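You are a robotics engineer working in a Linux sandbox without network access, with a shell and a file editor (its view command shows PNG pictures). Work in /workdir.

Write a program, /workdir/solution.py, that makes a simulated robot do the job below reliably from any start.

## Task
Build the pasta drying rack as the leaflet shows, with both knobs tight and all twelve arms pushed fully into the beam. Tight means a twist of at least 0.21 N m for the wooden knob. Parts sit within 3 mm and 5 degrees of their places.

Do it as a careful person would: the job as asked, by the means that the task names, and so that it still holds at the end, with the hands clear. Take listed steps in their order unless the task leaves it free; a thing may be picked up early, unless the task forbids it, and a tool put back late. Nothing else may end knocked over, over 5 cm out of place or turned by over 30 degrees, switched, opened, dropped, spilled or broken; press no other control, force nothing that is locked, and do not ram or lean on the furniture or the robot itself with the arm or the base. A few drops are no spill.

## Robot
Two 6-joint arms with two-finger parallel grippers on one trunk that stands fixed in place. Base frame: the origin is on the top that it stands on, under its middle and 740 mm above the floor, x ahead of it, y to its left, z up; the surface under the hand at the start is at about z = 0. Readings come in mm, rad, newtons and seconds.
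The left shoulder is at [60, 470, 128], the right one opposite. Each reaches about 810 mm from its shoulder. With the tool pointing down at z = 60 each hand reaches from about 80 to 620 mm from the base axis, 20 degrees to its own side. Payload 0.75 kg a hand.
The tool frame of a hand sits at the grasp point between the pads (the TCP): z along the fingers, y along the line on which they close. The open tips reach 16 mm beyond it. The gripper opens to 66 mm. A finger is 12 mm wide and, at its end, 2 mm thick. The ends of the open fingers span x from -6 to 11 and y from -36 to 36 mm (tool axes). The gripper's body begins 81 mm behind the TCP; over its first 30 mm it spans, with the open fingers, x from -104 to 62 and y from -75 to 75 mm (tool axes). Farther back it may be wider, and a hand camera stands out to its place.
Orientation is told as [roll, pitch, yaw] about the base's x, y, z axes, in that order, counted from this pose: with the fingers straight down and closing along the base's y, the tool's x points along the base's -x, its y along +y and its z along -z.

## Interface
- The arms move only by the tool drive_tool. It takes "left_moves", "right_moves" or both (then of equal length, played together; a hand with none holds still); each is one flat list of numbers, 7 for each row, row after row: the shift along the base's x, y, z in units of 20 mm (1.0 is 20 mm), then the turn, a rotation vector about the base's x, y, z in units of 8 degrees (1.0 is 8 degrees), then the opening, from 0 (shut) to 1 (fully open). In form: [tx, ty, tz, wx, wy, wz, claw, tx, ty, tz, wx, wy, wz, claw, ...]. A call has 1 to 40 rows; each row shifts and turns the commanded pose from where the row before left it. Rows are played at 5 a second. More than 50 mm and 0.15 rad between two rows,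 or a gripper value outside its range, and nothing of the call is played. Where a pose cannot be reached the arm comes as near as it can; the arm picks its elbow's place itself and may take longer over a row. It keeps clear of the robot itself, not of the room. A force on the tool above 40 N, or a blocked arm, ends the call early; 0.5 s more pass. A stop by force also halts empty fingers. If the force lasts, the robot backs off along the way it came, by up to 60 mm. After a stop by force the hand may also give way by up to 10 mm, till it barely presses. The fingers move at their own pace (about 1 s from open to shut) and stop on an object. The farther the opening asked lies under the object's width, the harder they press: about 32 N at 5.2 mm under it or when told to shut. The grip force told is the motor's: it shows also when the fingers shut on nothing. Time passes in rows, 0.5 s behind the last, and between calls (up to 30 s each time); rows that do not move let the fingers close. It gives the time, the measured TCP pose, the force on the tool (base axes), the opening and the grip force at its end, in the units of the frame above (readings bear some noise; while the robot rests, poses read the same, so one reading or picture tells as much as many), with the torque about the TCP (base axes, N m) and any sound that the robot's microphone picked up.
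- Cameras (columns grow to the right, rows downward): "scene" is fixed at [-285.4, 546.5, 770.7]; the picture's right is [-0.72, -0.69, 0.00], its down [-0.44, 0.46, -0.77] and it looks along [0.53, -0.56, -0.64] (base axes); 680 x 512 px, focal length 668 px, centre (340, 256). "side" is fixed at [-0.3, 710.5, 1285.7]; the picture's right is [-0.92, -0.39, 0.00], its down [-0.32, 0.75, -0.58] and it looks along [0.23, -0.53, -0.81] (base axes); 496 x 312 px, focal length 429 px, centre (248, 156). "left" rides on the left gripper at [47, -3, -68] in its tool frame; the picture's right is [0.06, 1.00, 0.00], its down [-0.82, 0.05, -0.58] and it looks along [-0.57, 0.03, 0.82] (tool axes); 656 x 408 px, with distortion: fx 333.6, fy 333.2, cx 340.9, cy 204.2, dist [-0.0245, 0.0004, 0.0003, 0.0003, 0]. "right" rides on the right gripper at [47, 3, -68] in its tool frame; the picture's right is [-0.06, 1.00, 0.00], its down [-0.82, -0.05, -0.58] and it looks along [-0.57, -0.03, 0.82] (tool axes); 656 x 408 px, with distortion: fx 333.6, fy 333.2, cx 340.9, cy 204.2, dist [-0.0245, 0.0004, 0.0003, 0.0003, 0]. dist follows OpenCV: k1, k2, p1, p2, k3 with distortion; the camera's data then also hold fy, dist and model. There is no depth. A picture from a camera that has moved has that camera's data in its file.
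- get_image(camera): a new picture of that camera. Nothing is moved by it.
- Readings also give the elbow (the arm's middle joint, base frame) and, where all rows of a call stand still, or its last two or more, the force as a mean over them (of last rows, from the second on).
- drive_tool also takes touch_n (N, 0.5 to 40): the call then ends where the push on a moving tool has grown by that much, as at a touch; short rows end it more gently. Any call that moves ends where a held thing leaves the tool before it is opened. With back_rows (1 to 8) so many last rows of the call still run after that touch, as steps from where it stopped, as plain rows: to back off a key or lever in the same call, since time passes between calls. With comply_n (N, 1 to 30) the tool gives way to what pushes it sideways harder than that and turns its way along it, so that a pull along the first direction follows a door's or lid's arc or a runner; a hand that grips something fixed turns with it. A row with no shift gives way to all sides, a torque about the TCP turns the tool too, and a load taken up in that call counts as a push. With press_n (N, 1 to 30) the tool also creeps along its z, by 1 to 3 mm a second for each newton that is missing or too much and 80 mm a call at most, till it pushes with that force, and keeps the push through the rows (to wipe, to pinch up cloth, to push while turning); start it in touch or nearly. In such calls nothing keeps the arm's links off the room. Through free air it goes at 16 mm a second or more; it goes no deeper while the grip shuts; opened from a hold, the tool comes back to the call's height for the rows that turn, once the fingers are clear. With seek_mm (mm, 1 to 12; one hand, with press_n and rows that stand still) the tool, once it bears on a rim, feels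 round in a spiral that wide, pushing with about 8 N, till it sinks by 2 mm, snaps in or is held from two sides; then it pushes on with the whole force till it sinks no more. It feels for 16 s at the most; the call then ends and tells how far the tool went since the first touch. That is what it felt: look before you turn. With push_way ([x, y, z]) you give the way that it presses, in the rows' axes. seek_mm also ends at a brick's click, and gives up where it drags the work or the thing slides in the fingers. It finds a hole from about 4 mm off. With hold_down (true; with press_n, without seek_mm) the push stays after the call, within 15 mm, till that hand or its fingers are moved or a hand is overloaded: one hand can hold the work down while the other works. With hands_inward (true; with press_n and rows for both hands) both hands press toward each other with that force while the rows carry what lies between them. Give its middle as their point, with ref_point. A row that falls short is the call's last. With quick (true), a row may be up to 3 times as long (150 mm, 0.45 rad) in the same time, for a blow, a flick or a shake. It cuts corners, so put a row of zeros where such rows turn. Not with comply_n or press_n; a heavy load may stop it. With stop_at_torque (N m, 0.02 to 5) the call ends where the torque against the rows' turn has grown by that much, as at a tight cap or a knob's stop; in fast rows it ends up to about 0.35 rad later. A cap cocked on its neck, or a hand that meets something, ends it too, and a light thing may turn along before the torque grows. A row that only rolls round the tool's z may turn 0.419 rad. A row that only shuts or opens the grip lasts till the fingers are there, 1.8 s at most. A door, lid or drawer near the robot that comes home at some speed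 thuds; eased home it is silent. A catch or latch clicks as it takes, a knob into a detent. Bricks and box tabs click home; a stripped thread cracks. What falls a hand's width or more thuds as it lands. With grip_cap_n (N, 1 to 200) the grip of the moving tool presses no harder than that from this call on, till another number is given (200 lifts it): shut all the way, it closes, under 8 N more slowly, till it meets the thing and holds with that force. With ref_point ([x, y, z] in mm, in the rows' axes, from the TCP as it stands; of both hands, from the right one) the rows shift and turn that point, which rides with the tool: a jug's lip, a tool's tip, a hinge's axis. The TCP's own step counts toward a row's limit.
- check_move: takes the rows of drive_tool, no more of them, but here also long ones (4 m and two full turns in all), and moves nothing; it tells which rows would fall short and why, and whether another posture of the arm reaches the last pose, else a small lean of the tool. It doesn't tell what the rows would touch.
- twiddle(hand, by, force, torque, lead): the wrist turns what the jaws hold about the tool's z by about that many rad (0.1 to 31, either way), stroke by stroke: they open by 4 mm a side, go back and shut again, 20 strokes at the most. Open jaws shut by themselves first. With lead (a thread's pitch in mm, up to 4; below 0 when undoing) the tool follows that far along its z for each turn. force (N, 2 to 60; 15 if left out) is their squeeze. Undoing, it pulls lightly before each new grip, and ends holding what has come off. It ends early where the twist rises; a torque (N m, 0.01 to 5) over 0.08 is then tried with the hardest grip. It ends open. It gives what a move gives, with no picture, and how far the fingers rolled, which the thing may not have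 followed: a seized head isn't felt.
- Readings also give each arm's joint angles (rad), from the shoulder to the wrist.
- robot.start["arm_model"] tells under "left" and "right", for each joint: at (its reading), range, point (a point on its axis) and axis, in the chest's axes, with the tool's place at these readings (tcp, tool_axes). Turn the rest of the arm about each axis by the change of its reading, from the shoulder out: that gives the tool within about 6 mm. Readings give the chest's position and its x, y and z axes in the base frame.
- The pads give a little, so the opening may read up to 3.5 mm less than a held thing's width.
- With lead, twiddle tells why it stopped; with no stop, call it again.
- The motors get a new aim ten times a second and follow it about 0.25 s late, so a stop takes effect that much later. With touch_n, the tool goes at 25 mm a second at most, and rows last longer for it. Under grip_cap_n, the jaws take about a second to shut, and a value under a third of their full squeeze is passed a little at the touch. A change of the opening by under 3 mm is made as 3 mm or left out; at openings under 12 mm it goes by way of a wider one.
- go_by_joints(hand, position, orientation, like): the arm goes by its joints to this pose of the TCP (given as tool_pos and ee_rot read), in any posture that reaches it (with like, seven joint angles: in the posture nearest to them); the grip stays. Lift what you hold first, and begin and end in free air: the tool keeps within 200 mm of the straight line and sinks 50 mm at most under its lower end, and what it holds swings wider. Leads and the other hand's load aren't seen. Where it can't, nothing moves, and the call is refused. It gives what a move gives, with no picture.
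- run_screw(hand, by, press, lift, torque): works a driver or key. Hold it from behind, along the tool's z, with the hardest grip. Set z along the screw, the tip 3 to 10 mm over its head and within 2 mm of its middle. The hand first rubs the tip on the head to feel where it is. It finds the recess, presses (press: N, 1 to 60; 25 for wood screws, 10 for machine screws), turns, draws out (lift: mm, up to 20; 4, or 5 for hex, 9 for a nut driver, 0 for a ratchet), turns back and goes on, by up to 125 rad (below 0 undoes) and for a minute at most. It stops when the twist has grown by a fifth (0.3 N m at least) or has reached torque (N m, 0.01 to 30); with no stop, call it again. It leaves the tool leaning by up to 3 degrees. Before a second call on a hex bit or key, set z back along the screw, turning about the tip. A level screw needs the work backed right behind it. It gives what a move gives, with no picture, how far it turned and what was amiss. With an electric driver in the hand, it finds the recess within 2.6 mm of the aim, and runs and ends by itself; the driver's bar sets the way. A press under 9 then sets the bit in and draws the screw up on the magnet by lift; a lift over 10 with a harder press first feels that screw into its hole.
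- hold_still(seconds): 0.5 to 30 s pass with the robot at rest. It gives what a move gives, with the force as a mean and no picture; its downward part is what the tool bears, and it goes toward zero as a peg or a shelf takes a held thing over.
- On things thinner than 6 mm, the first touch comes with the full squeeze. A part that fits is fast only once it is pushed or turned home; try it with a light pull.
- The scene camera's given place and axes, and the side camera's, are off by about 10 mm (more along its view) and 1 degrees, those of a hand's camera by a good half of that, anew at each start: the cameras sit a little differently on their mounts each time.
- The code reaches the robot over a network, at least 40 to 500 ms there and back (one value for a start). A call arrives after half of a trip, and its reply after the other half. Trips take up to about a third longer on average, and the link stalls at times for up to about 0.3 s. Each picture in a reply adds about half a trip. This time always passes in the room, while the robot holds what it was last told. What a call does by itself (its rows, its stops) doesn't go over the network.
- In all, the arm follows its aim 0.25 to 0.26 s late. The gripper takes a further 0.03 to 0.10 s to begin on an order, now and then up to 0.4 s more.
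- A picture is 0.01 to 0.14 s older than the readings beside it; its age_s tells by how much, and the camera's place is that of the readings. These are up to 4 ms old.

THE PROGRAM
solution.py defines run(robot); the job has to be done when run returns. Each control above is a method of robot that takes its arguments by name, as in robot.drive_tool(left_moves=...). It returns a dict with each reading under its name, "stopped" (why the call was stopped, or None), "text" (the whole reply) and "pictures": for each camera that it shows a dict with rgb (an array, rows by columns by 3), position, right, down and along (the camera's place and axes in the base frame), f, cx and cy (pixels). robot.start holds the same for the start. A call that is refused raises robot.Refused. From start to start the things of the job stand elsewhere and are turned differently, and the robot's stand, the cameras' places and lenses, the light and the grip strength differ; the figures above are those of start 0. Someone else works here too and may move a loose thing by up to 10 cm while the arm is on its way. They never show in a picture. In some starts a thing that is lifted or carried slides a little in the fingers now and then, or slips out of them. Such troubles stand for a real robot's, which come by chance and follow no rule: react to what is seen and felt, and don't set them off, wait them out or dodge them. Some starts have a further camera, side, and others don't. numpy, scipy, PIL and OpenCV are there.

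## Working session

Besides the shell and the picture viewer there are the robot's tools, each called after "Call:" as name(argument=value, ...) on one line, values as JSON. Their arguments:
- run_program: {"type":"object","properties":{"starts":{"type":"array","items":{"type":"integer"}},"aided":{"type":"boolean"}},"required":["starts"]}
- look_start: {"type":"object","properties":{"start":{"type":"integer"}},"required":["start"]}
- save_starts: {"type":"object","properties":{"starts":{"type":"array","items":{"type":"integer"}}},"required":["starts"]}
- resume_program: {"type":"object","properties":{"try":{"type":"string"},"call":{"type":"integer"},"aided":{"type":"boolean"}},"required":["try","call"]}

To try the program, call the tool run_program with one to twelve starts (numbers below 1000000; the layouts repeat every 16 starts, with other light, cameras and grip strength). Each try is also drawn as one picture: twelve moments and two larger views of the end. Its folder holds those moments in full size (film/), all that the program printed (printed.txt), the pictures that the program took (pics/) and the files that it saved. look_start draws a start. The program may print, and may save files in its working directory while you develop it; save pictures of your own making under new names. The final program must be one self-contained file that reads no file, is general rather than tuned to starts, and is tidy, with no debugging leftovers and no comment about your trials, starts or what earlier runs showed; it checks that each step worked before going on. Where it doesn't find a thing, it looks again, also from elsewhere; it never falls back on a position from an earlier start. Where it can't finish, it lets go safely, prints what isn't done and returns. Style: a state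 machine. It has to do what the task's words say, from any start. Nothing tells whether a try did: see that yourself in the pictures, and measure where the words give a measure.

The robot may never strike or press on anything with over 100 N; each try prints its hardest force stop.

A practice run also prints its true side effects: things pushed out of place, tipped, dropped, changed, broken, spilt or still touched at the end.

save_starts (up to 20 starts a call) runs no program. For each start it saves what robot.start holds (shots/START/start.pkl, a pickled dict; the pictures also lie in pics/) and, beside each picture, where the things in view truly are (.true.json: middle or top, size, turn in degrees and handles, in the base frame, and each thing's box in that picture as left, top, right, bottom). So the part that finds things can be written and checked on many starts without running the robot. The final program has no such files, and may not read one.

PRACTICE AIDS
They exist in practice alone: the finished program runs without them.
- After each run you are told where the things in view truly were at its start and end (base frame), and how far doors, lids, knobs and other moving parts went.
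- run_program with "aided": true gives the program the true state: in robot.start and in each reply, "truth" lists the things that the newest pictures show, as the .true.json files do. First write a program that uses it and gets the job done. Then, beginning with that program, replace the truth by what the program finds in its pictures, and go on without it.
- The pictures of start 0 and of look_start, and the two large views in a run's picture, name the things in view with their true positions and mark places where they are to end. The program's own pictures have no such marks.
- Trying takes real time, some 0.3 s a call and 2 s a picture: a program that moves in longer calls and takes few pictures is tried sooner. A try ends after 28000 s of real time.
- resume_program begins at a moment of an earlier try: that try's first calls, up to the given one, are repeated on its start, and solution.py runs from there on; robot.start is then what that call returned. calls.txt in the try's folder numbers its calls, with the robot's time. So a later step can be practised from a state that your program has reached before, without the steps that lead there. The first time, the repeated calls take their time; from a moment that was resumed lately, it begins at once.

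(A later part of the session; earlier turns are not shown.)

```bash
cd /workdir && cat src/j_plan.py
```

```text
from i_motion import *  # dev
from itertools import product


# ---------------------------------------------------------------- choosing grasps and places

WIDTHS = {'foot': 30, 'post': 30, 'beam': 40, 'knob': 28, 'arm': 10}
SYMMETRIES = {'foot': [pose(rz(k * np.pi)) for k in range(2)],
              'post': [pose(rx(k * np.pi / 2)) for k in range(4)],
              'beam': [pose(rz(k * np.pi) @ rx(j * np.pi)) for k in range(2) for j in range(2)],
              'knob': [pose(rz(k * np.pi / 4)) for k in range(8)],
              'arm': [pose(rz(k * np.pi) @ rx(j * np.pi / 12)) for k in range(2) for j in range(24)]}
BACKS = {'foot': (0, 0, 15), 'post': (100, 0, 0), 'beam': (0, 0, 13)}   # where parts are pushed home
FINGERTIPS = np.array([3.5, 0, 16])
WORK_PLACE = pose(rz(6 * DEG), (235, -85, 15))   # with its base here, both hands reach all of the rack
BEAM_Z = 228.0
STANDOFF = 70.0   # mm from which a hand looks at what it is about to take


class Seat:
    """A part's place in the rack: pose T in the axes of its holder, entered along `way` for `depth` mm."""

    def __init__(self, kind, holder, T, way, depth):
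        self.kind, self.holder, self.T, self.way, self.depth = kind, holder, T, way, depth
        self.part, self.hand, self.grasp, self.tight, self.done = None, None, None, False, False
        self.troubles, self.mends = [], 0

    @property
    def rest(self):
        """How the part lies once it is let go. An arm droops by the play of its hole."""
        return self.T @ shift(-66) @ pose(ry(3.5 * DEG)) @ shift(66) if self.kind == 'arm' else self.T

    @property
    def face(self):
        """The middle of the face that enters, in the part's axes."""
        return shift(*ENTRIES[self.kind][0])


def seats():
    """The rack's seats in the order of the leaflet."""
    out = [Seat('foot', 'base', pose(rz(np.pi / 2), (x, 0, 0)), -EZ, 15) for x in (SLOT_X, -SLOT_X)]
    out += [Seat('post', 'base', pose(ry(-np.pi / 2), (x, 0, 115)), -EZ, TENON) for x in (POST_X, -POST_X)]
    out += [Seat('beam', 'base', shift(z=BEAM_Z), -EZ, STUD)]
    out += [Seat('knob', 'beam', shift(x, 0, 24), -EZ, STUD - 26) for x in (POST_X, -POST_X)]
    out += [Seat('arm', 'beam', pose(rz(side * np.pi / 2), (x, side * 77, 0)), -side * EY, 18)
            for side in (1, -1) for x in ARM_XS]
    return out


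def rack_at(T):
    """The shapes and poses of the rack's large parts, with its base at T."""
    return [(SHAPES['base'], T)] + [(SHAPES[seat.kind], T @ seat.T) for seat in seats() if seat.holder == 'base']


class Plan:
    """Which hand takes which part, with its tool where in the part's axes, and where the part is to go.

    A hand that reaches far may come with a cant, by which its pads roll a square part as they close."""

    def __init__(self, hand, part, grasp, goal, cost, cant=0.0):
        self.hand, self.part, self.grasp, self.goal, self.cost = hand, part, grasp, goal, cost
        self.approach = pose(rx(cant)) @ grasp

    def __lt__(self, other):
        return self.cost < other.cost

    def __bool__(self):
        return bool(np.isfinite(self.cost))


NO_PLAN = Plan(None, None, np.eye(4), None, np.inf)


# The arms are far less exact than the fits are tight. So a part is tilted till one corner or edge of it dips into
# the seat with room to spare, led sideways against the seat's wall, and only then set straight.
# For each kind: the middle of the face that enters, the corner that leads, the ways round that this can be done, and
# the steps: where that corner is (mm, z out of the seat), how the part is tilted (degrees), how it is pushed (N).
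ENTRIES = {
    'foot': ((0, 0, 0), (15, 35, 0), (0, 180), [
        ((-4, 5, 17), (-5, 12, 0), (0, 0, 0)),
        ((-4, 5, 6), (-5, 12, 0), (0, 0, 0)),
        ((-4, -1.5, 6), (-5, 12, 0), (0, 0, 0)),
        ((-4, -1.5, -3.5), (0, 12, 0), (0, 0, 0)),
        ((2.5, -1, -3.5), (0, 12, 0), (0.2, 0, 0)),
        ((3, -1, -3.5), (-1, 0, 0), (0.2, 0, -0.5)),
        ((1.5, 0, -3.5), (0, 0, 2), (0, 0, -1)),
        ((1, 0, -3.5), (0, 0, -2), (0, 0, -1)),
        ((0.5, 0, -5), (0, 0, 0), (0, 0, -3))]),
    'post': ((-100 - TENON, 0, 0), (10, 10, 0), (0, 90, 180, 270), [
        ((-4, -4, 9), (-12, 12, 0), (0, 0, 0)),
        ((-4, -4, -2.5), (-12, 12, 0), (0, 0, 0)),
        ((2.5, 2.5, -2.5), (-12, 12, 0), (0.15, 0.15, 0)),
        ((3, 3, -3), (0, 0, 0), (0.15, 0.15, -0.5)),
        ((1.5, 1.5, -4), (0, 0, 3), (0, 0, -1)),
        ((1, 1, -4), (0, 0, -3), (0, 0, -1)),
        ((0, 0, -6), (0, 0, 0), (0, 0, -2))]),
    'beam': ((0, 0, -13), (4, 0, 0), (90, 270), [
        ((2.5, 0, 9), (0, 20, 0), (0, 0, 0)),
        ((2.5, 0, -1.5), (0, 20, 0), (0, 0, -1)),
        ((0.5, 2, -1.5), (0, 20, 0), (0, 0, -1)),
        ((-1.5, -2, -2), (0, 20, 0), (-0.2, 0, -1)),
        ((-3, 0, -2), (0, 20, 0), (-0.3, 0, -1)),
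        ((-3, 0, -3), (0, 0, 0), (-0.3, 0, -1)),
        ((0, 0, -6), (0, 0, 0), (0, 0, -2))]),
    'knob': ((0, 0, -11), (4, 0, 0), range(0, 360, 45), [
        ((2.5, 0, 9), (0, 15, 0), (0, 0, 0)),
        ((2.5, 0, -1), (0, 15, 0), (0, 0, -1)),
        ((0.5, 1.5, -1), (0, 15, 0), (0, 0, -1)),
        ((-1.5, -1.5, -1.5), (0, 15, 0), (-0.2, 0, -1)),
        ((-2, 0, -1.5), (0, 15, 0), (-0.2, 0, -1)),
        ((-2, 0, -2), (0, 0, 0), (-0.2, 0, -1)),
        ((0, 0, -4), (0, 0, 0), (0, 0, -2))]),
    'arm': ((-75, 0, 0), (5, 0, 0), (90,), [
        ((-3, 0, 9), (0, 15, 0), (0, 0, 0)),
        ((-3, 0, -3), (0, 15, 0), (0, 0, -1)),
        ((-1, 1.5, -4), (0, 15, 0), (0, 0, -1)),
        ((1, -1.5, -4), (0, 15, 0), (0.2, 0, -1)),
        ((2, 0, -4), (0, 15, 0), (0.2, 0, -1)),
        ((2, 0, -5), (0, 0, 0), (0.2, 0, -1)),
        ((0, 0, -8), (0, 0, 0), (0, 0, -2))])}


class Entry:
    """One way round of leading a held part into its seat."""

    def __init__(self, room, plan, seat, turn):
        self.hand, self.part, self.goal, self.seat, self.depth = plan.hand, plan.part, plan.goal, seat, seat.depth
        self.holder, self.posts = room.all(seat.holder)[0], room.all('post')
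        self.eyes, self.untouched = [self.hand], None
        face, corner, _, self.steps = ENTRIES[seat.kind]
        axes = frame(-seat.way, EY if seat.way[2] else -EZ) @ rz(turn * DEG)
        self.home = pose(axes, apply(seat.T, face)) @ shift(*corner)
        self.corner = inv(plan.goal) @ self.home

    @property
    def mouth(self):
        """Where the leading corner enters the seat. The beam has to meet the studs, however the posts lean."""
        T = self.holder.world
        if self.part.kind == 'beam':
            near, far = sorted((apply(post.T, (100 + STUD, 0, 0)) for post in self.posts), key=lambda tip: tip[0])
            T = T @ pose(rz((far - near)[1] / (2 * POST_X)), (far + near) * [0.5, 0.5, 0])
        return T @ self.home @ shift(z=self.depth)

    @property
    def yielded(self):
        """How far the seat has given way since the part first touched it."""
        return max(-between(self.untouched, self.mouth)[2], 0)

    @property
    def point(self):
        """The leading corner in the tool's axes."""
        return (self.part.T @ self.corner)[:3, 3]

    @property
    def hover(self):
        """The tool's pose before the entry. An arm is held high, or the fingers would hide the beam."""
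        return self.tool((-25, 0, 20) if self.part.kind == 'arm' else (0, 0, 30), self.steps[0][1])

    def tool(self, place, tilt=(0, 0, 0)):
        return self.mouth @ pose(rmat(np.multiply(tilt, DEG)), place) @ inv(self.part.T @ self.corner)

    def push(self, force):
        return self.mouth[:3, :3] @ force

    def offset(self):
        """Where the leading corner is, from the mouth of the seat."""
        return between(self.mouth, self.part.world @ self.corner)


def grasp_at(x, z, lean, pad):
    """The tool pose from above that leans along x and has the spot `pad` mm along its fingers at (x, 0, z)."""
    return pose(ry(np.pi - lean * DEG), (x, 0, z)) @ shift(-3, 0, -pad)


def grasps(kind, T, makeshift=False):
    """The ways to take a part that lies at T: tool poses in the part's axes, and what speaks against each.

    Makeshift ones, with the very tips and also off its middle, only serve to lay it elsewhere."""
    offsets, ways = (0, -25, 25, -55, 55) if makeshift else (0,), []
    if kind == 'knob':
        for turn, lean in product(range(0, 180, 30), (0, -25, 25, -45, 45)):
            ways.append((pose(rz(turn * DEG)) @ grasp_at(0, 1, lean, 10) @ shift(3), abs(lean) / 30))
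    elif kind == 'arm':
        for off, lean in product({*offsets, -12, -24}, (20, 28, 35)):
            pad = 13 if makeshift or T[2, 3] < 13 else 9
            ways.append((grasp_at(20 + off, max(5 - T[2, 3], 0), lean, pad), abs(lean - 35) / 30 + abs(off) / 15))
    else:
        height, pad = {'foot': (10, 12), 'post': (0, 8), 'beam': (0, 9)}[kind]
        for face, off, lean in product(range(4), offsets, range(-50, 51, 10)):
            if kind != 'foot' or face == 0 or abs(off) > 50:   # clear of a foot's notch
                tool = pose(rx(face * np.pi / 2)) @ grasp_at(off, height * (face == 0), lean, 13 if makeshift else pad)
                ways.append((tool, (lean / 40) ** 2 + abs(off) / 20))
    tools, costs = map(np.array, zip(*ways))
    return np.concatenate([tools, pose(rz(np.pi)) @ tools]), np.tile(costs, 2)


class Planner:
    """Weighs what the hands can reach. An arm that is idle is taken to make way."""

    def __init__(self, room):
        self.room = room

    def rack_is_handy(self):
        trip = between(self.room.base.world, WORK_PLACE)
        return norm(trip[:2]) < 20 and abs(trip[5]) < 7 * DEG

    def holder(self, seat):
        """The pose that a seat's holder has, or will have when the seat's turn comes."""
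        part = self.room.all(seat.holder)[0]
        if seat.holder == 'beam' and part.seat is None:
            return WORK_PLACE @ shift(z=BEAM_Z)
        return WORK_PLACE if seat.kind == 'beam' and not self.rack_is_handy() else part.world

    def strain(self, hand, tools, aways, solids, gap):
        """The cost of working at each tool pose and of coming from the pose beside it; infinite where that can't be."""
        q, away = hand.posture(tools), hand.posture(aways)
        free = np.minimum(leeway(q), leeway(away))
        stretch = 2 * np.maximum(1.15 - q[:, 2], 0)
        cost = np.where((free > 0) & (np.abs(q - away).max(1) < 0.9), 0.04 / (np.abs(free) + 0.05) + stretch, np.inf)
        able = np.isfinite(cost)
        if able.any():
            centres, radii = hand.balls(q[able], gap)
            room = np.minimum(solids.distance(centres, radii), solids.distance(*hand.balls(away[able], gap)) - 4)
            room[(centres[..., 2] - radii).min(1) < 0] = -1
            cost[able] += np.where(room > 0, 6 / (np.abs(room) + 3), np.inf)
        return cost

    def taking(self, hand, part, tools, to_come=()):
        """The cost of taking a part with the tool at each of these poses, once the shapes to come are there too."""
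        solids, stack = self.room.obstacles([part], table=False).shapes(to_come), tools.reshape(-1, 4, 4)
        cost, able = np.full(len(stack), np.inf), (stack[:, 2, 2] < -0.55) & (np.abs(stack[:, 2, 1]) < 0.35)
        cost[able] = self.strain(hand, stack[able], stack[able] @ shift(z=-STANDOFF), solids, WIDTHS[part.kind] + 18)
        return cost.reshape(tools.shape[:-2])

    def fitting(self, hand, part, seat, choices):
        """For each grasp, the cost of bringing the part to the seat, and which way round it then sits."""
        holder, turns = self.holder(seat), np.array(SYMMETRIES[part.kind])
        tools = ((holder @ seat.T @ turns)[None] @ choices[:, None]).reshape(-1, 4, 4)
        aways = shift(*(holder[:3, :3] @ seat.way * -(seat.depth + (8 if part.kind == 'knob' else 30)))) @ tools
        down = -tools[:, 2, 2]
        if part.kind == 'post':
            cost = np.where(down > -0.05, 3 * np.abs(down - 0.45) + 0.8 * (tools[:, 2, 0] < 0), np.inf)
        elif part.kind == 'knob':
            cost = np.where(down > 0.995, (hand.posture(tools)[:, 5] + 3) / 3, np.inf)   # a long first stroke catches the thread
        elif part.kind == 'arm':
            forward = tools[:, :3, 2] @ (holder[:3, :3] @ seat.way)
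            cost = np.where((forward > 0) & (down > 0.45), 2 * tools[:, 2, 1] ** 2, np.inf)
        else:
            cost = np.where(down > 0.5, 0.0, np.inf)
        able = np.isfinite(cost)
        if able.any():
            solids = self.room.obstacles([part, self.room.all(seat.holder)[0]], table=False)
            cost[able] += self.strain(hand, tools[able], aways[able], solids, WIDTHS[part.kind] + 8)
        cost = cost.reshape(len(choices), -1)
        return cost.min(1), seat.T @ turns[cost.argmin(1)]

    def direct(self, part, seat):
        """The best plan that takes a part to its seat with one hand, if there is any."""
        choices, own = grasps(part.kind, part.world)
        best = NO_PLAN
        for hand in self.room.hands:
            cost = own + self.taking(hand, part, part.world @ choices)
            able = np.nonzero(np.isfinite(cost))[0]
            if len(able):
                more, goals = self.fitting(hand, part, seat, choices[able])
                k = np.argmin(cost[able] + more)
                best = min(best, Plan(hand, part, choices[able[k]], goals[k], cost[able[k]] + more[k]))
        return best

    def entries(self, plan, seat):
        """The ways round in which the hand can lead its load into the seat, the easiest first."""
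        holder = self.room.all(seat.holder)[0]
        solids, ranked = self.room.obstacles([plan.part, holder], table=False), []
        for turn in ENTRIES[seat.kind][2]:
            entry = Entry(self.room, plan, seat, turn)
            tools = np.array([entry.tool(*entry.steps[0][:2]), entry.tool((0, 0, 3))])
            ranked.append((self.strain(plan.hand, tools, np.array([entry.hover] * 2), solids, plan.hand.gap).sum(), turn, entry))
        return [entry for cost, _, entry in sorted(ranked) if np.isfinite(cost)]

    def poking(self, seat):
        """The best plan that pushes a part down in its seat with the fingertips."""
        T = self.holder(seat) @ seat.T
        tools = np.array([pose(rz(heading(self.room.base.world) + k * np.pi / 2) @ ry(np.pi + lean * DEG), apply(T, BACKS[seat.kind]))
                          @ shift(*-FINGERTIPS) for lean in (0, 15, -15, 30, -30) for k in range(4)])
        solids, plans = self.room.obstacles([seat.part, self.room.all(seat.holder)[0]], table=False), []
        for hand in self.room.hands:
            cost = (self.strain(hand, tools, shift(z=60) @ tools, solids, 14) + 0.03 * np.arange(len(tools))
                    + travel(hand.posture(tools), hand.q) / 400)
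            plans.append(Plan(hand, seat.part, inv(T) @ tools[cost.argmin()], seat.T, cost.min()))
        return min(plans)

    def dragging(self, goal):
        """The best plan that slides the rack, held low by a post, to a pose of its base."""
        base, plans = self.room.base, []
        for post in self.room.all('post'):
            choices = np.array([inv(post.T) @ shift(post.T[0, 3], 0, 48) @ pose(frame(rz(turn) @ ry(slope * DEG)[:, 0], -rz(turn)[:, 1]))
                                @ shift(-3, 0, -4) for turn in np.arange(4) * np.pi / 2 for slope in (15, 25, 35)])
            solids = self.room.obstacles([post], table=False)
            for hand in self.room.hands:
                tools = [T @ post.T @ choices for T in (base.world, goal)]
                cost = (self.strain(hand, tools[0], tools[0] @ shift(z=-STANDOFF), solids, 48)
                        + self.strain(hand, tools[1], tools[1] @ shift(z=-STANDOFF), self.room.fixtures(), OPEN)
                        + travel(*map(hand.posture, tools)) / 200)
                plans.append(Plan(hand, post, choices[cost.argmin()], goal, cost.min()))
        return min(plans)

    def course(self, kind):
        """The poses that the rack's base has from now till parts of this kind are fitted."""
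        T = self.room.base.world
        if kind in ('foot', 'post') or self.rack_is_handy():
            return [T]
        return [T @ step(t * between(T, WORK_PLACE)) for t in np.linspace(0, 1, 5)]

    def rests(self, part):
        """How a part may be laid down. One that lies on the wrong side is stood on end, to be taken from another."""
        up = part.world[2, :3]
        if part.kind in ('foot', 'beam') and max(abs(up[0]), up[2]) < 0.7:
            return [pose(ry(side * np.pi / 2), (0, 0, SIZES[part.kind][0] / 2)) for side in (1, -1)]
        return [RESTS[part.kind][part.kind == 'arm']]

    def spots(self, part, rest):
        """Poses at which a part could be laid down, and how cramped or remote each is."""
        solids = self.room.obstacles([part], table=False)
        for where in self.course(part.kind):
            solids.shapes(rack_at(where))
        for where, low, high in self.room.trays:
            solids.box((-45, low, -19), (45, high, 0), where)
        grid = np.mgrid[60:500:20, -440:300:20, 0:360:360 if part.kind == 'knob' else 30].reshape(3, -1).T
        spots = np.array([pose(rz(turn * DEG), (x, y, 0)) @ rest for x, y, turn in grid])
        balls = part.shape.balls()
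        centres = balls[:, :3] @ np.swapaxes(spots[:, :3, :3], 1, 2) + spots[:, None, :3, 3]
        room = np.minimum(solids.distance(centres, balls[:, 3]), centres[..., 0].min(1) - 10)
        cost = 30 / np.maximum(room, 1) + norm(grid[:, :2] - (220, -60), axis=1) / 600
        return spots[room > 14], cost[room > 14]

    def aside(self, part, rest, seat):
        """The best plan that lays a part down out of the rack's way, from where it can be brought to the seat."""
        spots, cramp = self.spots(part, rest)
        if not len(spots):
            return NO_PLAN
        pick = np.argsort(cramp + np.random.default_rng(0).uniform(0, 1, len(spots)))[:400]
        spots, cramp, onward = spots[pick], cramp[pick], np.inf
        choices, own = grasps(part.kind, rest)
        own[(rest @ choices)[:, 2, 2] > -0.55] = np.inf
        for hand in self.room.hands:
            cost = own + self.fitting(hand, part, seat, choices)[0]
            able = np.argsort(cost)[:12]
            both = cost[able] + self.taking(hand, part, spots[:, None] @ choices[able], rack_at(self.course(part.kind)[-1]))
            onward = np.minimum(onward, both.min(1))
        choices, own = grasps(part.kind, part.world, makeshift=True)
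        best = NO_PLAN
        for hand, cant in product(self.room.hands, (0,) if part.kind in ('arm', 'knob') else (0, -0.26, 0.26)):
            cost = own + 8 * abs(cant) + self.taking(hand, part, part.world @ pose(rx(cant)) @ choices)
            pairs = cost + (cramp + onward)[:, None]
            if pairs.min() < best.cost:
                pairs[leeway(hand.posture(spots[:, None] @ choices)) < 0] = np.inf
                where, how = np.unravel_index(np.argsort(pairs, axis=None)[:2500], pairs.shape)
                total = pairs[where, how] + self.taking(hand, part, spots[where] @ choices[how])
                k = total.argmin()
                best = min(best, Plan(hand, part, choices[how[k]], spots[where[k]], total[k], cant))
        return best
```

```bash
cd /workdir && cat src/g_room.py src/h_sight.py
```

```text
from f_hand import *  # dev
from scipy.sparse.csgraph import dijkstra


# ---------------------------------------------------------------- the room, and ways through it

COUNTS = {'base': 1, 'beam': 1, 'post': 2, 'foot': 2, 'arm': 12, 'knob': 2}
MARGIN = 20.0   # mm to keep from everything on a free move


class Part(Node):
    """A thing on the table. Once it is in the rack, `seat` tells where. `fit` is how it showed last."""

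    def __init__(self, kind, T, parent):
        super().__init__(T, parent)
        self.kind, self.seat, self.fit = kind, None, None

    @property
    def shape(self):
        return SHAPES[self.kind]

    def balls(self, T):
        balls = self.shape.balls()
        return np.column_stack([apply(T, balls[:, :3]), balls[:, 3]])


class Solids:
    """Rounded boxes and balls to keep clear of."""

    def __init__(self, shapes=()):
        self.items, self.balls = [], np.zeros((0, 4))
        self.shapes(shapes)

    def arm(self, hand, postures=()):
        centres, radii = hand.balls(np.array([hand.q, *postures]), hand.gap)
        self.balls = np.column_stack([centres.reshape(-1, 3), np.tile(radii, len(centres))])
        return self

    def box(self, low, high, T=np.eye(4), radius=0.0):
        self.items.append((inv(T @ shift(*np.add(low, high) / 2)), np.subtract(high, low) / 2, radius))

    def rod(self, a, b, radius):
        axis = unit(np.subtract(b, a))
        across = unit(np.cross(axis, [0.6, 0.5, 0.62]))
        self.box((0, 0, 0), (norm(np.subtract(b, a)), 0, 0), pose(np.array([axis, across, np.cross(axis, across)]).T, a), radius)

    def shapes(self, placed):
        for shape, T in placed:
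            for low, high in shape.boxes:
                self.box(low, high, T)
            for a, b, radius in shape.rods:
                inset = min(radius, norm(b - a) / 2 - 1) * unit(b - a)
                self.rod(*apply(T, [a + inset, b - inset]), 1.1 * radius)
        return self

    def distance(self, centres, radii):
        """The least distance of the balls from the solids, for each set of centres."""
        least = np.full(centres.shape[:-1], 500.0)
        for back, half, radius in self.items:
            out = np.abs(centres @ back[:3, :3].T + back[:3, 3]) - half
            least = np.minimum(least, np.sqrt((np.maximum(out, 0) ** 2).sum(-1)) + np.minimum(out.max(-1), 0) - radius)
        if len(self.balls):
            others, sizes = self.balls[:, :3], self.balls[:, 3]
            squares = (centres ** 2).sum(-1)[..., None] + (others ** 2).sum(-1) - 2 * centres @ others.T
            least = np.minimum(least, (np.sqrt(np.maximum(squares, 0)) - sizes).min(-1))
        return (least - radii).min(-1)


class Room:
    """Everything that has been found, and what that leaves free for the arms."""

    def __init__(self, start):
        self.belief = Belief()
        self.hands = [Hand(name, self.belief, start) for name in ('left', 'right')]
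        self.cameras = {hand.name: hand.camera for hand in self.hands}
        self.cameras['scene'] = self.belief.add(Node(View(start['pictures']['scene']).given), spread((8, 8, 16), 0.9))
        self.parts, self.leaflet, self.trays = [], None, []
        self.hints, self.glimpses = [], []   # kinds and points: to look at yet, and where a part showed in part
        self.back_wall, self.right_wall, self.left_bound = 800.0, -760.0, 345.0

    def other(self, hand):
        return self.hands[hand is self.hands[0]]

    def all(self, kind):
        return [part for part in self.parts if part.kind == kind]

    def missing(self, kind):
        return COUNTS[kind] - len(self.all(kind))

    def forget(self, part):
        """The part is no longer where it was, and is to be looked for round there."""
        self.parts.remove(part)
        self.hints += [(part.kind, part.place * [[1, 1, 0]] + off * EY) for off in (90, -90, 0, 0)]

    def glimpse(self, kind, ends):
        if sum(norm((ends - before).mean(0)) < 40 for _, before in self.glimpses) < 3:
            self.glimpses.append((kind, ends))
            self.hints.append((kind, ends))

    def find_trays(self):
        """Arms that lie side by side are in a tray, which holds six of them across two combs."""
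        rest = self.all('arm')
        while rest:
            T = rest[0].world
            places = apply(inv(T), [arm.place for arm in rest])
            row = (np.abs(places[:, 0]) < 12) & (np.abs(places[:, 1]) < 220)
            if row.sum() > 1:
                self.trays.append((T, places[row, 1].max() - 220, places[row, 1].min() + 220))
            rest = [arm for arm, taken in zip(rest, row) if not taken]

    @property
    def base(self):
        return self.all('base')[0]

    def fixtures(self):
        """Walls, the robot's own stands, the leaflet and the neighbouring work place."""
        solids = Solids()
        solids.box((self.back_wall, -2000, -100), (2000, 2000, 2000))
        solids.box((-2000, -2000, -100), (2000, self.right_wall, 2000))
        for x, y, z in ((200, self.left_bound, 40), (200, 500, 150), (470, 440, 270)):
            solids.box((x, y, -100), (2000, 2000, z))
        solids.rod((0, 0, 0), (0, 0, 50), 52)
        solids.rod((0, 0, 50), (-180, 0, 585), 32)
        for hand in self.hands:
            x, y, _ = hand.stand.place
            solids.rod((x, y, 0), (x, y, 70), 100)
            solids.box((x - 200, y - 85, -20), (x + 85, y + 85, 0), radius=22)
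        if self.leaflet is not None:
            solids.box((0, -212, 0), (6, 212, 302), self.leaflet.world @ pose(ry(30 * DEG)))
            solids.box((0, -212, 0), (190, 212, 4), self.leaflet.world)
        return solids

    def obstacles(self, skip=(), table=True, fixtures=True):
        solids = self.fixtures() if fixtures else Solids()
        if table:
            solids.box((-2000, -2000, -500), (2000, 2000, 0))
        for T, low, high in self.trays:
            for x in (-40, 40):
                solids.box((x - 4, low, -19), (x + 4, high, 1), T)
        return solids.shapes((part.shape, part.world) for part in self.parts if part not in skip)

    def route(self, hand, goal):
        """Postures that lead freely to the goal: the shortest way over a random road map, checked as needed."""
        solids = self.obstacles([hand.load]).arm(self.other(hand))
        extra = () if hand.load is None else hand.load.balls(hand.load.T)
        gap, ends = max(hand.gap, hand.opening), np.array([hand.q, goal])
        at_ends = solids.distance(*hand.balls(ends, gap, extra))

        def free(q):
            needed = np.minimum((at_ends - 2 + 0.12 * travel(q[:, None], ends)).min(1), MARGIN)
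            return solids.distance(*hand.balls(q, gap, extra)) >= needed

        def passable(a, b):
            q = np.linspace(a, b, int(travel(a, b) / 14) + 2)
            return free(q[::5]).all() and free(q).all()

        if passable(*ends):
            return [goal]
        rng = np.random.default_rng(0)
        retreats = hand.posture(np.array([shift(z=up) @ T @ shift(z=-back) for T in hand.pose_at(ends)
                                          for up in (0, 40, 90, 160, 240) for back in (0, 50, 110) if up or back]))
        for count, scatter in ((10, 0.25), (100, 0.25), (250, 0.6)):
            drawn = ends[0] + rng.uniform(-0.1, 1.1, (count, 1)) * (ends[1] - ends[0]) + rng.normal(0, scatter, (count, 6))
            drawn[:, 1] -= rng.uniform(0, 0.6, count)
            stops = np.clip(np.concatenate([retreats, [hand.home], (ends + hand.home) / 2, drawn]), LOW, HIGH)
            stops = np.concatenate([ends, stops[free(stops)]])
            lengths, checked = travel(stops[:, None], stops) + 30, set()
            for _ in range(400):
                total, before = dijkstra(lengths, indices=1, return_predecessors=True)
                if not np.isfinite(total[0]):
                    break
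                way = [0]
                while way[-1] != 1:
                    way.append(before[way[-1]])
                for a, b in zip(way, way[1:]):
                    if (a, b) not in checked and not passable(stops[a], stops[b]):
                        lengths[a, b] = lengths[b, a] = np.inf
                        break
                    checked.add((a, b))
                else:
                    return list(stops[way[1:]])
        raise Trouble(f'no free way for the {hand.name} arm')
from g_room import *  # dev


# ---------------------------------------------------------------- finding and following parts in pictures

SIZES = {'base': (270, 70, 30), 'beam': (270, 40, 26), 'post': (215, 30, 30), 'foot': (160, 30, 30),
         'arm': (150, 10, 24), 'knob': (25, 25, 22)}
DARK_KINDS = ('foot', 'beam')
RESTS = {'base': [shift(z=15)],
         'beam': [shift(z=13), pose(rx(np.pi / 2), (0, 0, 20))],
         'post': [shift(8, 0, 15), pose(rz(np.pi), (-8, 0, 15))],
         'foot': [pose(rx(k * np.pi / 2), (0, 0, 15)) for k in range(4)],
         'arm': [shift(z=19), shift(z=5)],
         'knob': [shift(z=11)] + [pose(rz(k * np.pi / 8) @ ry(np.pi / 2), (0, 0, 14)) for k in range(16)]}
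FINGER_MASK = np.array([(8.7, 0, 15.9), (8.7, 1.8, 15.9), (18, 22.5, -30.4), (18, 70, -30.4), (-23.5, 70, -44.4),
                        (-23.5, 6.1, -44.4), (-1.5, 0, 15.9)])
PROPPED = spread((0, 0, 7), (0, 5, 0))   # how a long part that has strayed may lie, on or against something
FIT_NOISE = spread(0.15, 0.08)
CELL = 2.5   # mm, of the maps that show the table from above


def flat(T, mm, degrees):
    """The covariance, in its own axes, of a thing at T that may have slid and turned on the table."""
    return turned(spread((mm, mm, 0.01), (0.001, 0.001, degrees)), T[:3, :3])


class Sight(View):
    """A picture together with what is known of the room."""

    def __init__(self, room, name, picture):
        super().__init__(picture)
        self.room, self.belief, self.camera = room, room.belief, room.cameras[name]
        self.name = name  # dev
        self.tones = None
        mask = np.zeros((self.h, self.w), np.uint8)
        back = inv(self.camera.world)
        balls = [(np.linspace((0, 0, 20), (-180, 0, 585), 30), np.r_[50, 45, 40, np.full(27, 30)])]
        for hand in room.hands:
            if hand.camera is self.camera:
                for side in (-1, 1):
                    corners = apply(inv(self.camera.T), (FINGER_MASK + (0, hand.gap / 2, 0)) * (1, side, 1))
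                    cv2.fillPoly(mask, [np.round(self.project(corners)).astype(np.int32)], 1)
            else:
                (centres,), radii = hand.balls(hand.q[None], hand.gap)
                balls.append((centres, radii))
        for centres, radii in balls:
            for centre, radius in zip(apply(back, centres), radii):
                if centre[2] > radius:
                    across = unit(np.cross(centre, EX))
                    rim = [centre + 1.05 * radius * rmat(a * unit(centre)) @ across for a in np.arange(10) * np.pi / 5]
                    cv2.fillConvexPoly(mask, np.round(self.project(np.array(rim))).astype(np.int32), 1)
        self.hidden = cv2.dilate(mask, np.ones((7, 7))) > 0

    # -- following what is known

    def screens(self, shape, T, part=None):
        """The other parts that may hide some of a shape at T."""
        camera = self.camera.world
        points = apply(T, outline_points(shape, inv(T)[:3, 3], self.f, 10.0)[0])
        backs = [(other.shape, inv(other.world) @ camera) for other in self.room.parts if other is not part]
        return [(other, back) for other, back in backs if blocked(other, back[:3, 3], apply(back, points), -6).any()]

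    def share(self, shape, T, part=None):
        """How many points of the shape's outline show, and what share of all that is."""
        eye = inv(T)[:3, 3]
        whole = np.count_nonzero(~blocked(shape, eye, outline_points(shape, eye, self.f)[0]))
        count = Outline(self, shape, T).count and Outline(self, shape, T, self.screens(shape, T, part)).count
        return count, count / max(whole, 1)

    def follow(self, part, doubt=None):
        """Takes in where a known part shows. True if it is there, False if not, None if the picture can't tell.

        `doubt` is a node and a covariance: how that node may have moved since it was last seen."""
        T, J = self.belief.relative(self.camera, part)
        count, share = self.share(part.shape, T, part)
        if count < 12 or (count < 24 and share < 0.5):
            return None
        covariance, screens = J @ self.belief.P @ J.T + 4 * FIT_NOISE, self.screens(part.shape, T, part)
        noise = self.noise(part.kind, T)
        fit = match(self, part.shape, T, covariance, screens)
        steady = fit.proven(0.5) and self.belief.surprise(self.camera, part, fit, noise) < 30
        wider = None  # dev
        if doubt is not None and (share > 0.25 or doubt[0].parent is not None):
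            node, moved = doubt
            wider = match(self, part.shape, T, covariance + J[:, node.index] @ moved @ J[:, node.index].T, screens)
            if wider.proven(0.6) and (not steady or (wider.score > fit.score + 0.03
                                                     and self.belief.surprise(self.camera, part, wider, noise) > 25)):
                self.belief.loosen(node, moved)
                fit, steady = wider, True
        note('follow', self, part, fit, T, steady, fit is not None and doubt is not None and fit is wider)  # dev
        if steady:
            self.belief.measure(self.camera, part, fit, noise)
            part.fit = fit
        return steady or (False if share > 0.3 and not fit.proven(0.5) else None)

    def noise(self, kind, T):
        """The errors that all edges of a fitted shape share."""
        ray = T[:3, :3].T @ T[:3, 3]
        blur = 0.3 * norm(ray) / self.f
        covariance, scale = FIT_NOISE + spread(blur, 0), (0.2 + blur) / SIZES.get(kind, [40])[0]
        if kind == 'leaflet':
            covariance = spread(3, 2)
        covariance[:3, :3] += np.outer(ray, ray) * scale ** 2
        return covariance

    def follow_all(self, parts):
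        """Follows the parts, those that show best first."""
        back = inv(self.camera.world)
        ranked = sorted(parts, key=lambda part: -Outline(self, part.shape, back @ part.world).count)
        return {part: self.follow(part) for part in ranked}

    def follow_fingers(self, hand):
        """Takes in where the fingers show to their own camera."""
        hidden, self.hidden = self.hidden, np.zeros_like(self.hidden)
        T, covariance = self.belief.predict(hand.camera, hand.tool)
        fit = match(self, finger_shape(hand.gap), T, covariance + FIT_NOISE)
        self.hidden, self.maps = hidden, {}
        note('fingers', self, hand, fit, T)  # dev
        if fit.support > 0.7:
            self.belief.measure(hand.camera, hand.tool, fit, spread(0.3, 0.2))

    # -- finding what is not known

    def from_above(self, image, x, y, z):
        """The image's values at points of the room, and whether each of them shows."""
        points = apply(inv(self.camera.world), np.stack(np.broadcast_arrays(x, y, z), -1))
        pixels = self.project(points).astype(np.float32)
        shown = self.shows(pixels.reshape(-1, 2), 1).reshape(pixels.shape[:-1]) & (points[..., 2] > 30)
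        return cv2.remap(image, pixels, None, cv2.INTER_LINEAR), shown

    def tone(self):
        """Each pixel's lightness, warmth and yellowness, compared with the table's."""
        if self.tones is None:
            colours = cv2.GaussianBlur(self.smooth, (0, 0), 0.8) + 1
            samples, shown = self.from_above(colours, *np.mgrid[0:620:6, -600:330:6], 0)
            samples = samples[shown] if shown.sum() > 50 else colours[~self.hidden]
            redness = samples[:, 0] / samples[:, 1]
            relative = colours / np.median(samples[redness > 0.88 * np.percentile(redness, 70)], 0)
            light = relative.mean(2)
            self.tones = np.log(light), relative @ [1, 0, -1] / (light + 0.15), relative @ [-0.62, 1, -0.38] / (light + 0.15)
        return self.tones

    def likeness(self, kind):
        """How much each pixel looks like the wood of this kind of part, from 0 to 1."""
        light, warmth, yellow = self.tone()
        if kind in DARK_KINDS:
            image = np.clip(-yellow / 0.045, -0.3, 1.2)
        else:
            image = (np.clip(yellow / 0.025, -0.5, 1.2) + np.clip(light / 0.45, -0.2, 1)) / 2
        return np.where((warmth > -0.3) & (np.abs(yellow) < 0.2), image, 0).astype(np.float32)

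    def silhouette(self, shape, T):
        mask = np.zeros((self.h, self.w), np.uint8)
        points = apply(T, outline_points(shape, inv(T)[:3, 3], self.f)[0])
        points = points[points[:, 2] > 30]
        if len(points) > 2:
            cv2.fillConvexPoly(mask, cv2.convexHull(np.round(self.project(points)).astype(np.int32)), 1)
        return mask

    def unexplained(self, kind):
        """The likeness of all that is not a known thing."""
        image, back = self.likeness(kind), inv(self.camera.world)
        for part in self.room.parts + [self.room.leaflet] * (self.room.leaflet is not None):
            image[cv2.dilate(self.silhouette(part.shape, back @ part.world), np.ones((3, 3))) > 0] = 0
        return image

    def filled(self, kind, T, image):
        """The share of a part at T that has the colour it should."""
        pixels = self.project(apply(T, SHAPES[kind].balls()[:, :3]))
        u, v = np.round(pixels[self.shows(pixels)]).astype(int).T
        return float((cv2.blur(image, (3, 3))[v, u] > 0.25).mean()) if len(u) else 0.0

    def stands_out(self, kind, T, image):
        """Whether a part at T is as light and warm as its wood, and little round it has its colour too."""
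        light, warmth, _ = self.tone()
        inside, warm = self.silhouette(SHAPES[kind], T), warmth > (-0.2 if kind in DARK_KINDS else -0.04)
        ring = (cv2.dilate(inside, np.ones((11, 11))) > cv2.dilate(inside, np.ones((7, 7)))) & ~self.hidden
        inside = (inside > 0) & ~self.hidden
        spill = (cv2.blur(image * warm, (3, 3))[ring] > 0.55 * np.median(image[inside])).mean()
        lighter = np.median(light[inside]) - np.median(light[ring])
        self.stats = 'warm %.2f spill %.2f lighter %.2f' % (warm[inside].mean(), spill, lighter)  # dev
        return warm[inside].mean() > 0.5 and spill < (0.1 if kind == 'knob' else 0.25) and (kind in DARK_KINDS or lighter > 0)

    def find_walls(self):
        """The table ends where its redness does, a little short of the walls."""
        redness = np.log((self.smooth[..., 0] + 4) / (self.smooth[..., 1] + 4))
        behind = 620 if self.room.leaflet is None else self.room.leaflet.place[0] + 100
        for wall, (x, y) in (('back_wall', np.mgrid[behind:950:2, -600:400:6]),
                             ('right_wall', np.mgrid[-540:-880:-2, 100:640:4][::-1])):
            values, shown = self.from_above(redness, x, y, 0)
            values = cv2.blur(values, (1, 7))
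            drop = (np.clip(values[:-8] - values[8:], -0.15, 0.15) * (shown[:-8] & shown[8:])).mean(1)
            if drop.max() > 0.008:
                setattr(self.room, wall, float((x if wall == 'back_wall' else y)[min(np.argmax(drop) + 9, len(x) - 1), 0]))

    def find_leaflet(self):
        """The white sheet that leans behind the kit."""
        light, warmth, _ = self.tone()
        white = ((light > 0.3) & (warmth < -0.28)).astype(np.float32)
        x, y = (v.reshape(-1, 1) for v in np.mgrid[350:750:8, -500:250:8])
        across, up = (v.ravel() for v in np.meshgrid([-235, -195, -100, 0, 100, 195, 235], [-0.1, 0.04, 0.3, 0.6, 0.95, 1.1]))
        inside = (np.abs(across) < 210) & (up > 0) & (up < 1)
        values, shown = self.from_above(white, x + 148.5 * up, y + across, 257 * up + 0 * x)
        votes = ((values - 0.5) * shown) @ np.where(inside, 1.0, -1.0)
        best = np.argmax(votes)
        T = shift(x[best, 0], y[best, 0])
        fit = self.try_pose('leaflet', T, flat(T, 12, 3))
        if fit.support > 0.55:
            self.room.leaflet = self.enter('leaflet', fit, T)

    def candidates(self, kind, image, most):
        """Poses on the table at which a patch of the part's size and tone shows."""
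        room, (length, width, height) = self.room, SIZES[kind]
        x, y = np.mgrid[-40:room.back_wall + 20:CELL, room.right_wall - 30:room.left_bound + 60:CELL]
        values, shown = self.from_above(image, x, y, height - 6)
        values, middle = values * shown, np.array([x.mean(), y.mean()])
        size = int(np.hypot(*values.shape))
        inner = [int(v / CELL / 2) * 2 + 1 for v in (width, length)]
        outer = [v + 8 for v in inner]
        found = []
        for angle in np.arange(-np.pi / 2, np.pi / 2, np.pi if kind == 'knob' else 5 * DEG):
            R = rz(angle)[:2, :2]
            warp = np.column_stack([R[::-1, ::-1], ((np.array(values.shape) - 1) / 2 - R @ [size / 2, size / 2])[::-1]])
            chart = cv2.warpAffine(values, warp, (size, size), flags=cv2.INTER_LINEAR | cv2.WARP_INVERSE_MAP)
            score = (cv2.blur(chart, inner) - cv2.blur(chart, outer)) / (1 - np.prod(inner) / np.prod(outer))
            body, aside = cv2.blur(chart, inner), inner[0] + 2
            score = np.minimum(score, 1.5 * (body - np.maximum(np.roll(body, aside, 1), np.roll(body, -aside, 1))))
            for i, j in zip(*np.nonzero((score > 0.25) & (score == cv2.dilate(score, np.ones((9, 9)))))):
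                found.append((score[i, j], pose(rz(angle), (*(middle + R @ [i - size / 2, j - size / 2] * CELL), 0))))
        kept = []
        for _, T in sorted(found, key=lambda each: -each[0]):
            if len(kept) < most and all((np.abs(between(K, T)[:2]) > (0.6 * length, width + 8)).any() for K in kept):
                kept.append(T)
        return kept

    def try_pose(self, kind, T, freedom):
        """Fits a part that shows near where it would if it rested at T."""
        camera, doubt = self.belief.predict(None, self.camera)
        seen = inv(camera) @ T
        tilt = np.sqrt(np.trace(doubt[3:, 3:]) / 3)
        ray = seen[:3, :3].T @ seen[:3, 3]
        covariance = freedom + spread(0.2, tilt / DEG)
        covariance[:3, :3] += np.outer(ray, ray) * tilt ** 2
        return match(self, SHAPES[kind], seen, covariance, self.screens(SHAPES[kind], seen))

    def enter(self, kind, fit, rest, freedom=0.0):
        """Makes a newly found part known. But for the given freedom, it lies as high and as level as the pose `rest`."""
        covariance = flat(rest, 60, 0.1 if kind == 'knob' and rest[2, 2] > 0.5 else 20) + spread(0.15, 0.05) + freedom
        part = self.belief.add(Part(kind, rest, None), covariance)
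        self.belief.measure(self.camera, part, fit, self.noise(kind, fit.T))
        return part

    def discover(self, kinds, tumbled=False):
        """Looks for the parts of these kinds that are not known yet."""
        for kind in filter(self.room.missing, kinds):
            image = self.unexplained(kind)
            for T in self.candidates(kind, image, self.room.missing(kind) + 3):
                lies = [(T @ rest, turned(PROPPED, rest[:3, :3]) * (tumbled and kind != 'knob'))
                        for rest in (RESTS[kind] if tumbled or kind == 'post' else RESTS[kind][:1])]
                fit, rest, freedom = max(((self.try_pose(kind, rest, flat(rest, 5, 2.5) + freedom), rest, freedom)
                                          for rest, freedom in lies), key=lambda each: each[0].score)
                note('candidate', self, kind, fit, rest, image)  # dev
                if not self.convincing(kind, fit, image):
                    continue
                share = self.share(SHAPES[kind], fit.T)[1]
                whole = share > 0.85 and fit.proven(0.75, 0.25) and (kind != 'foot' or len(fit.ends) == 2)   # not half a beam
                if whole and self.room.missing(kind):
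                    self.room.parts.append(self.enter(kind, fit, rest, freedom))
                elif share > 0.4:
                    self.room.glimpse(kind, apply(rest, np.outer([-0.5, 0.5], SIZES[kind][0] * EX)))

    def convincing(self, kind, fit, image):
        """Whether a fit has the edges and the colour of a part, where nothing else is."""
        centres = apply(self.camera.world @ fit.T, SHAPES[kind].balls()[:, :3])
        self.stats = ''  # dev
        return (fit.support > 0.8 and self.filled(kind, fit.T, image) > 0.8 and self.stands_out(kind, fit.T, image)
                and Solids((part.shape, part.world) for part in self.room.parts).distance(centres, 0.0) > 0)
```

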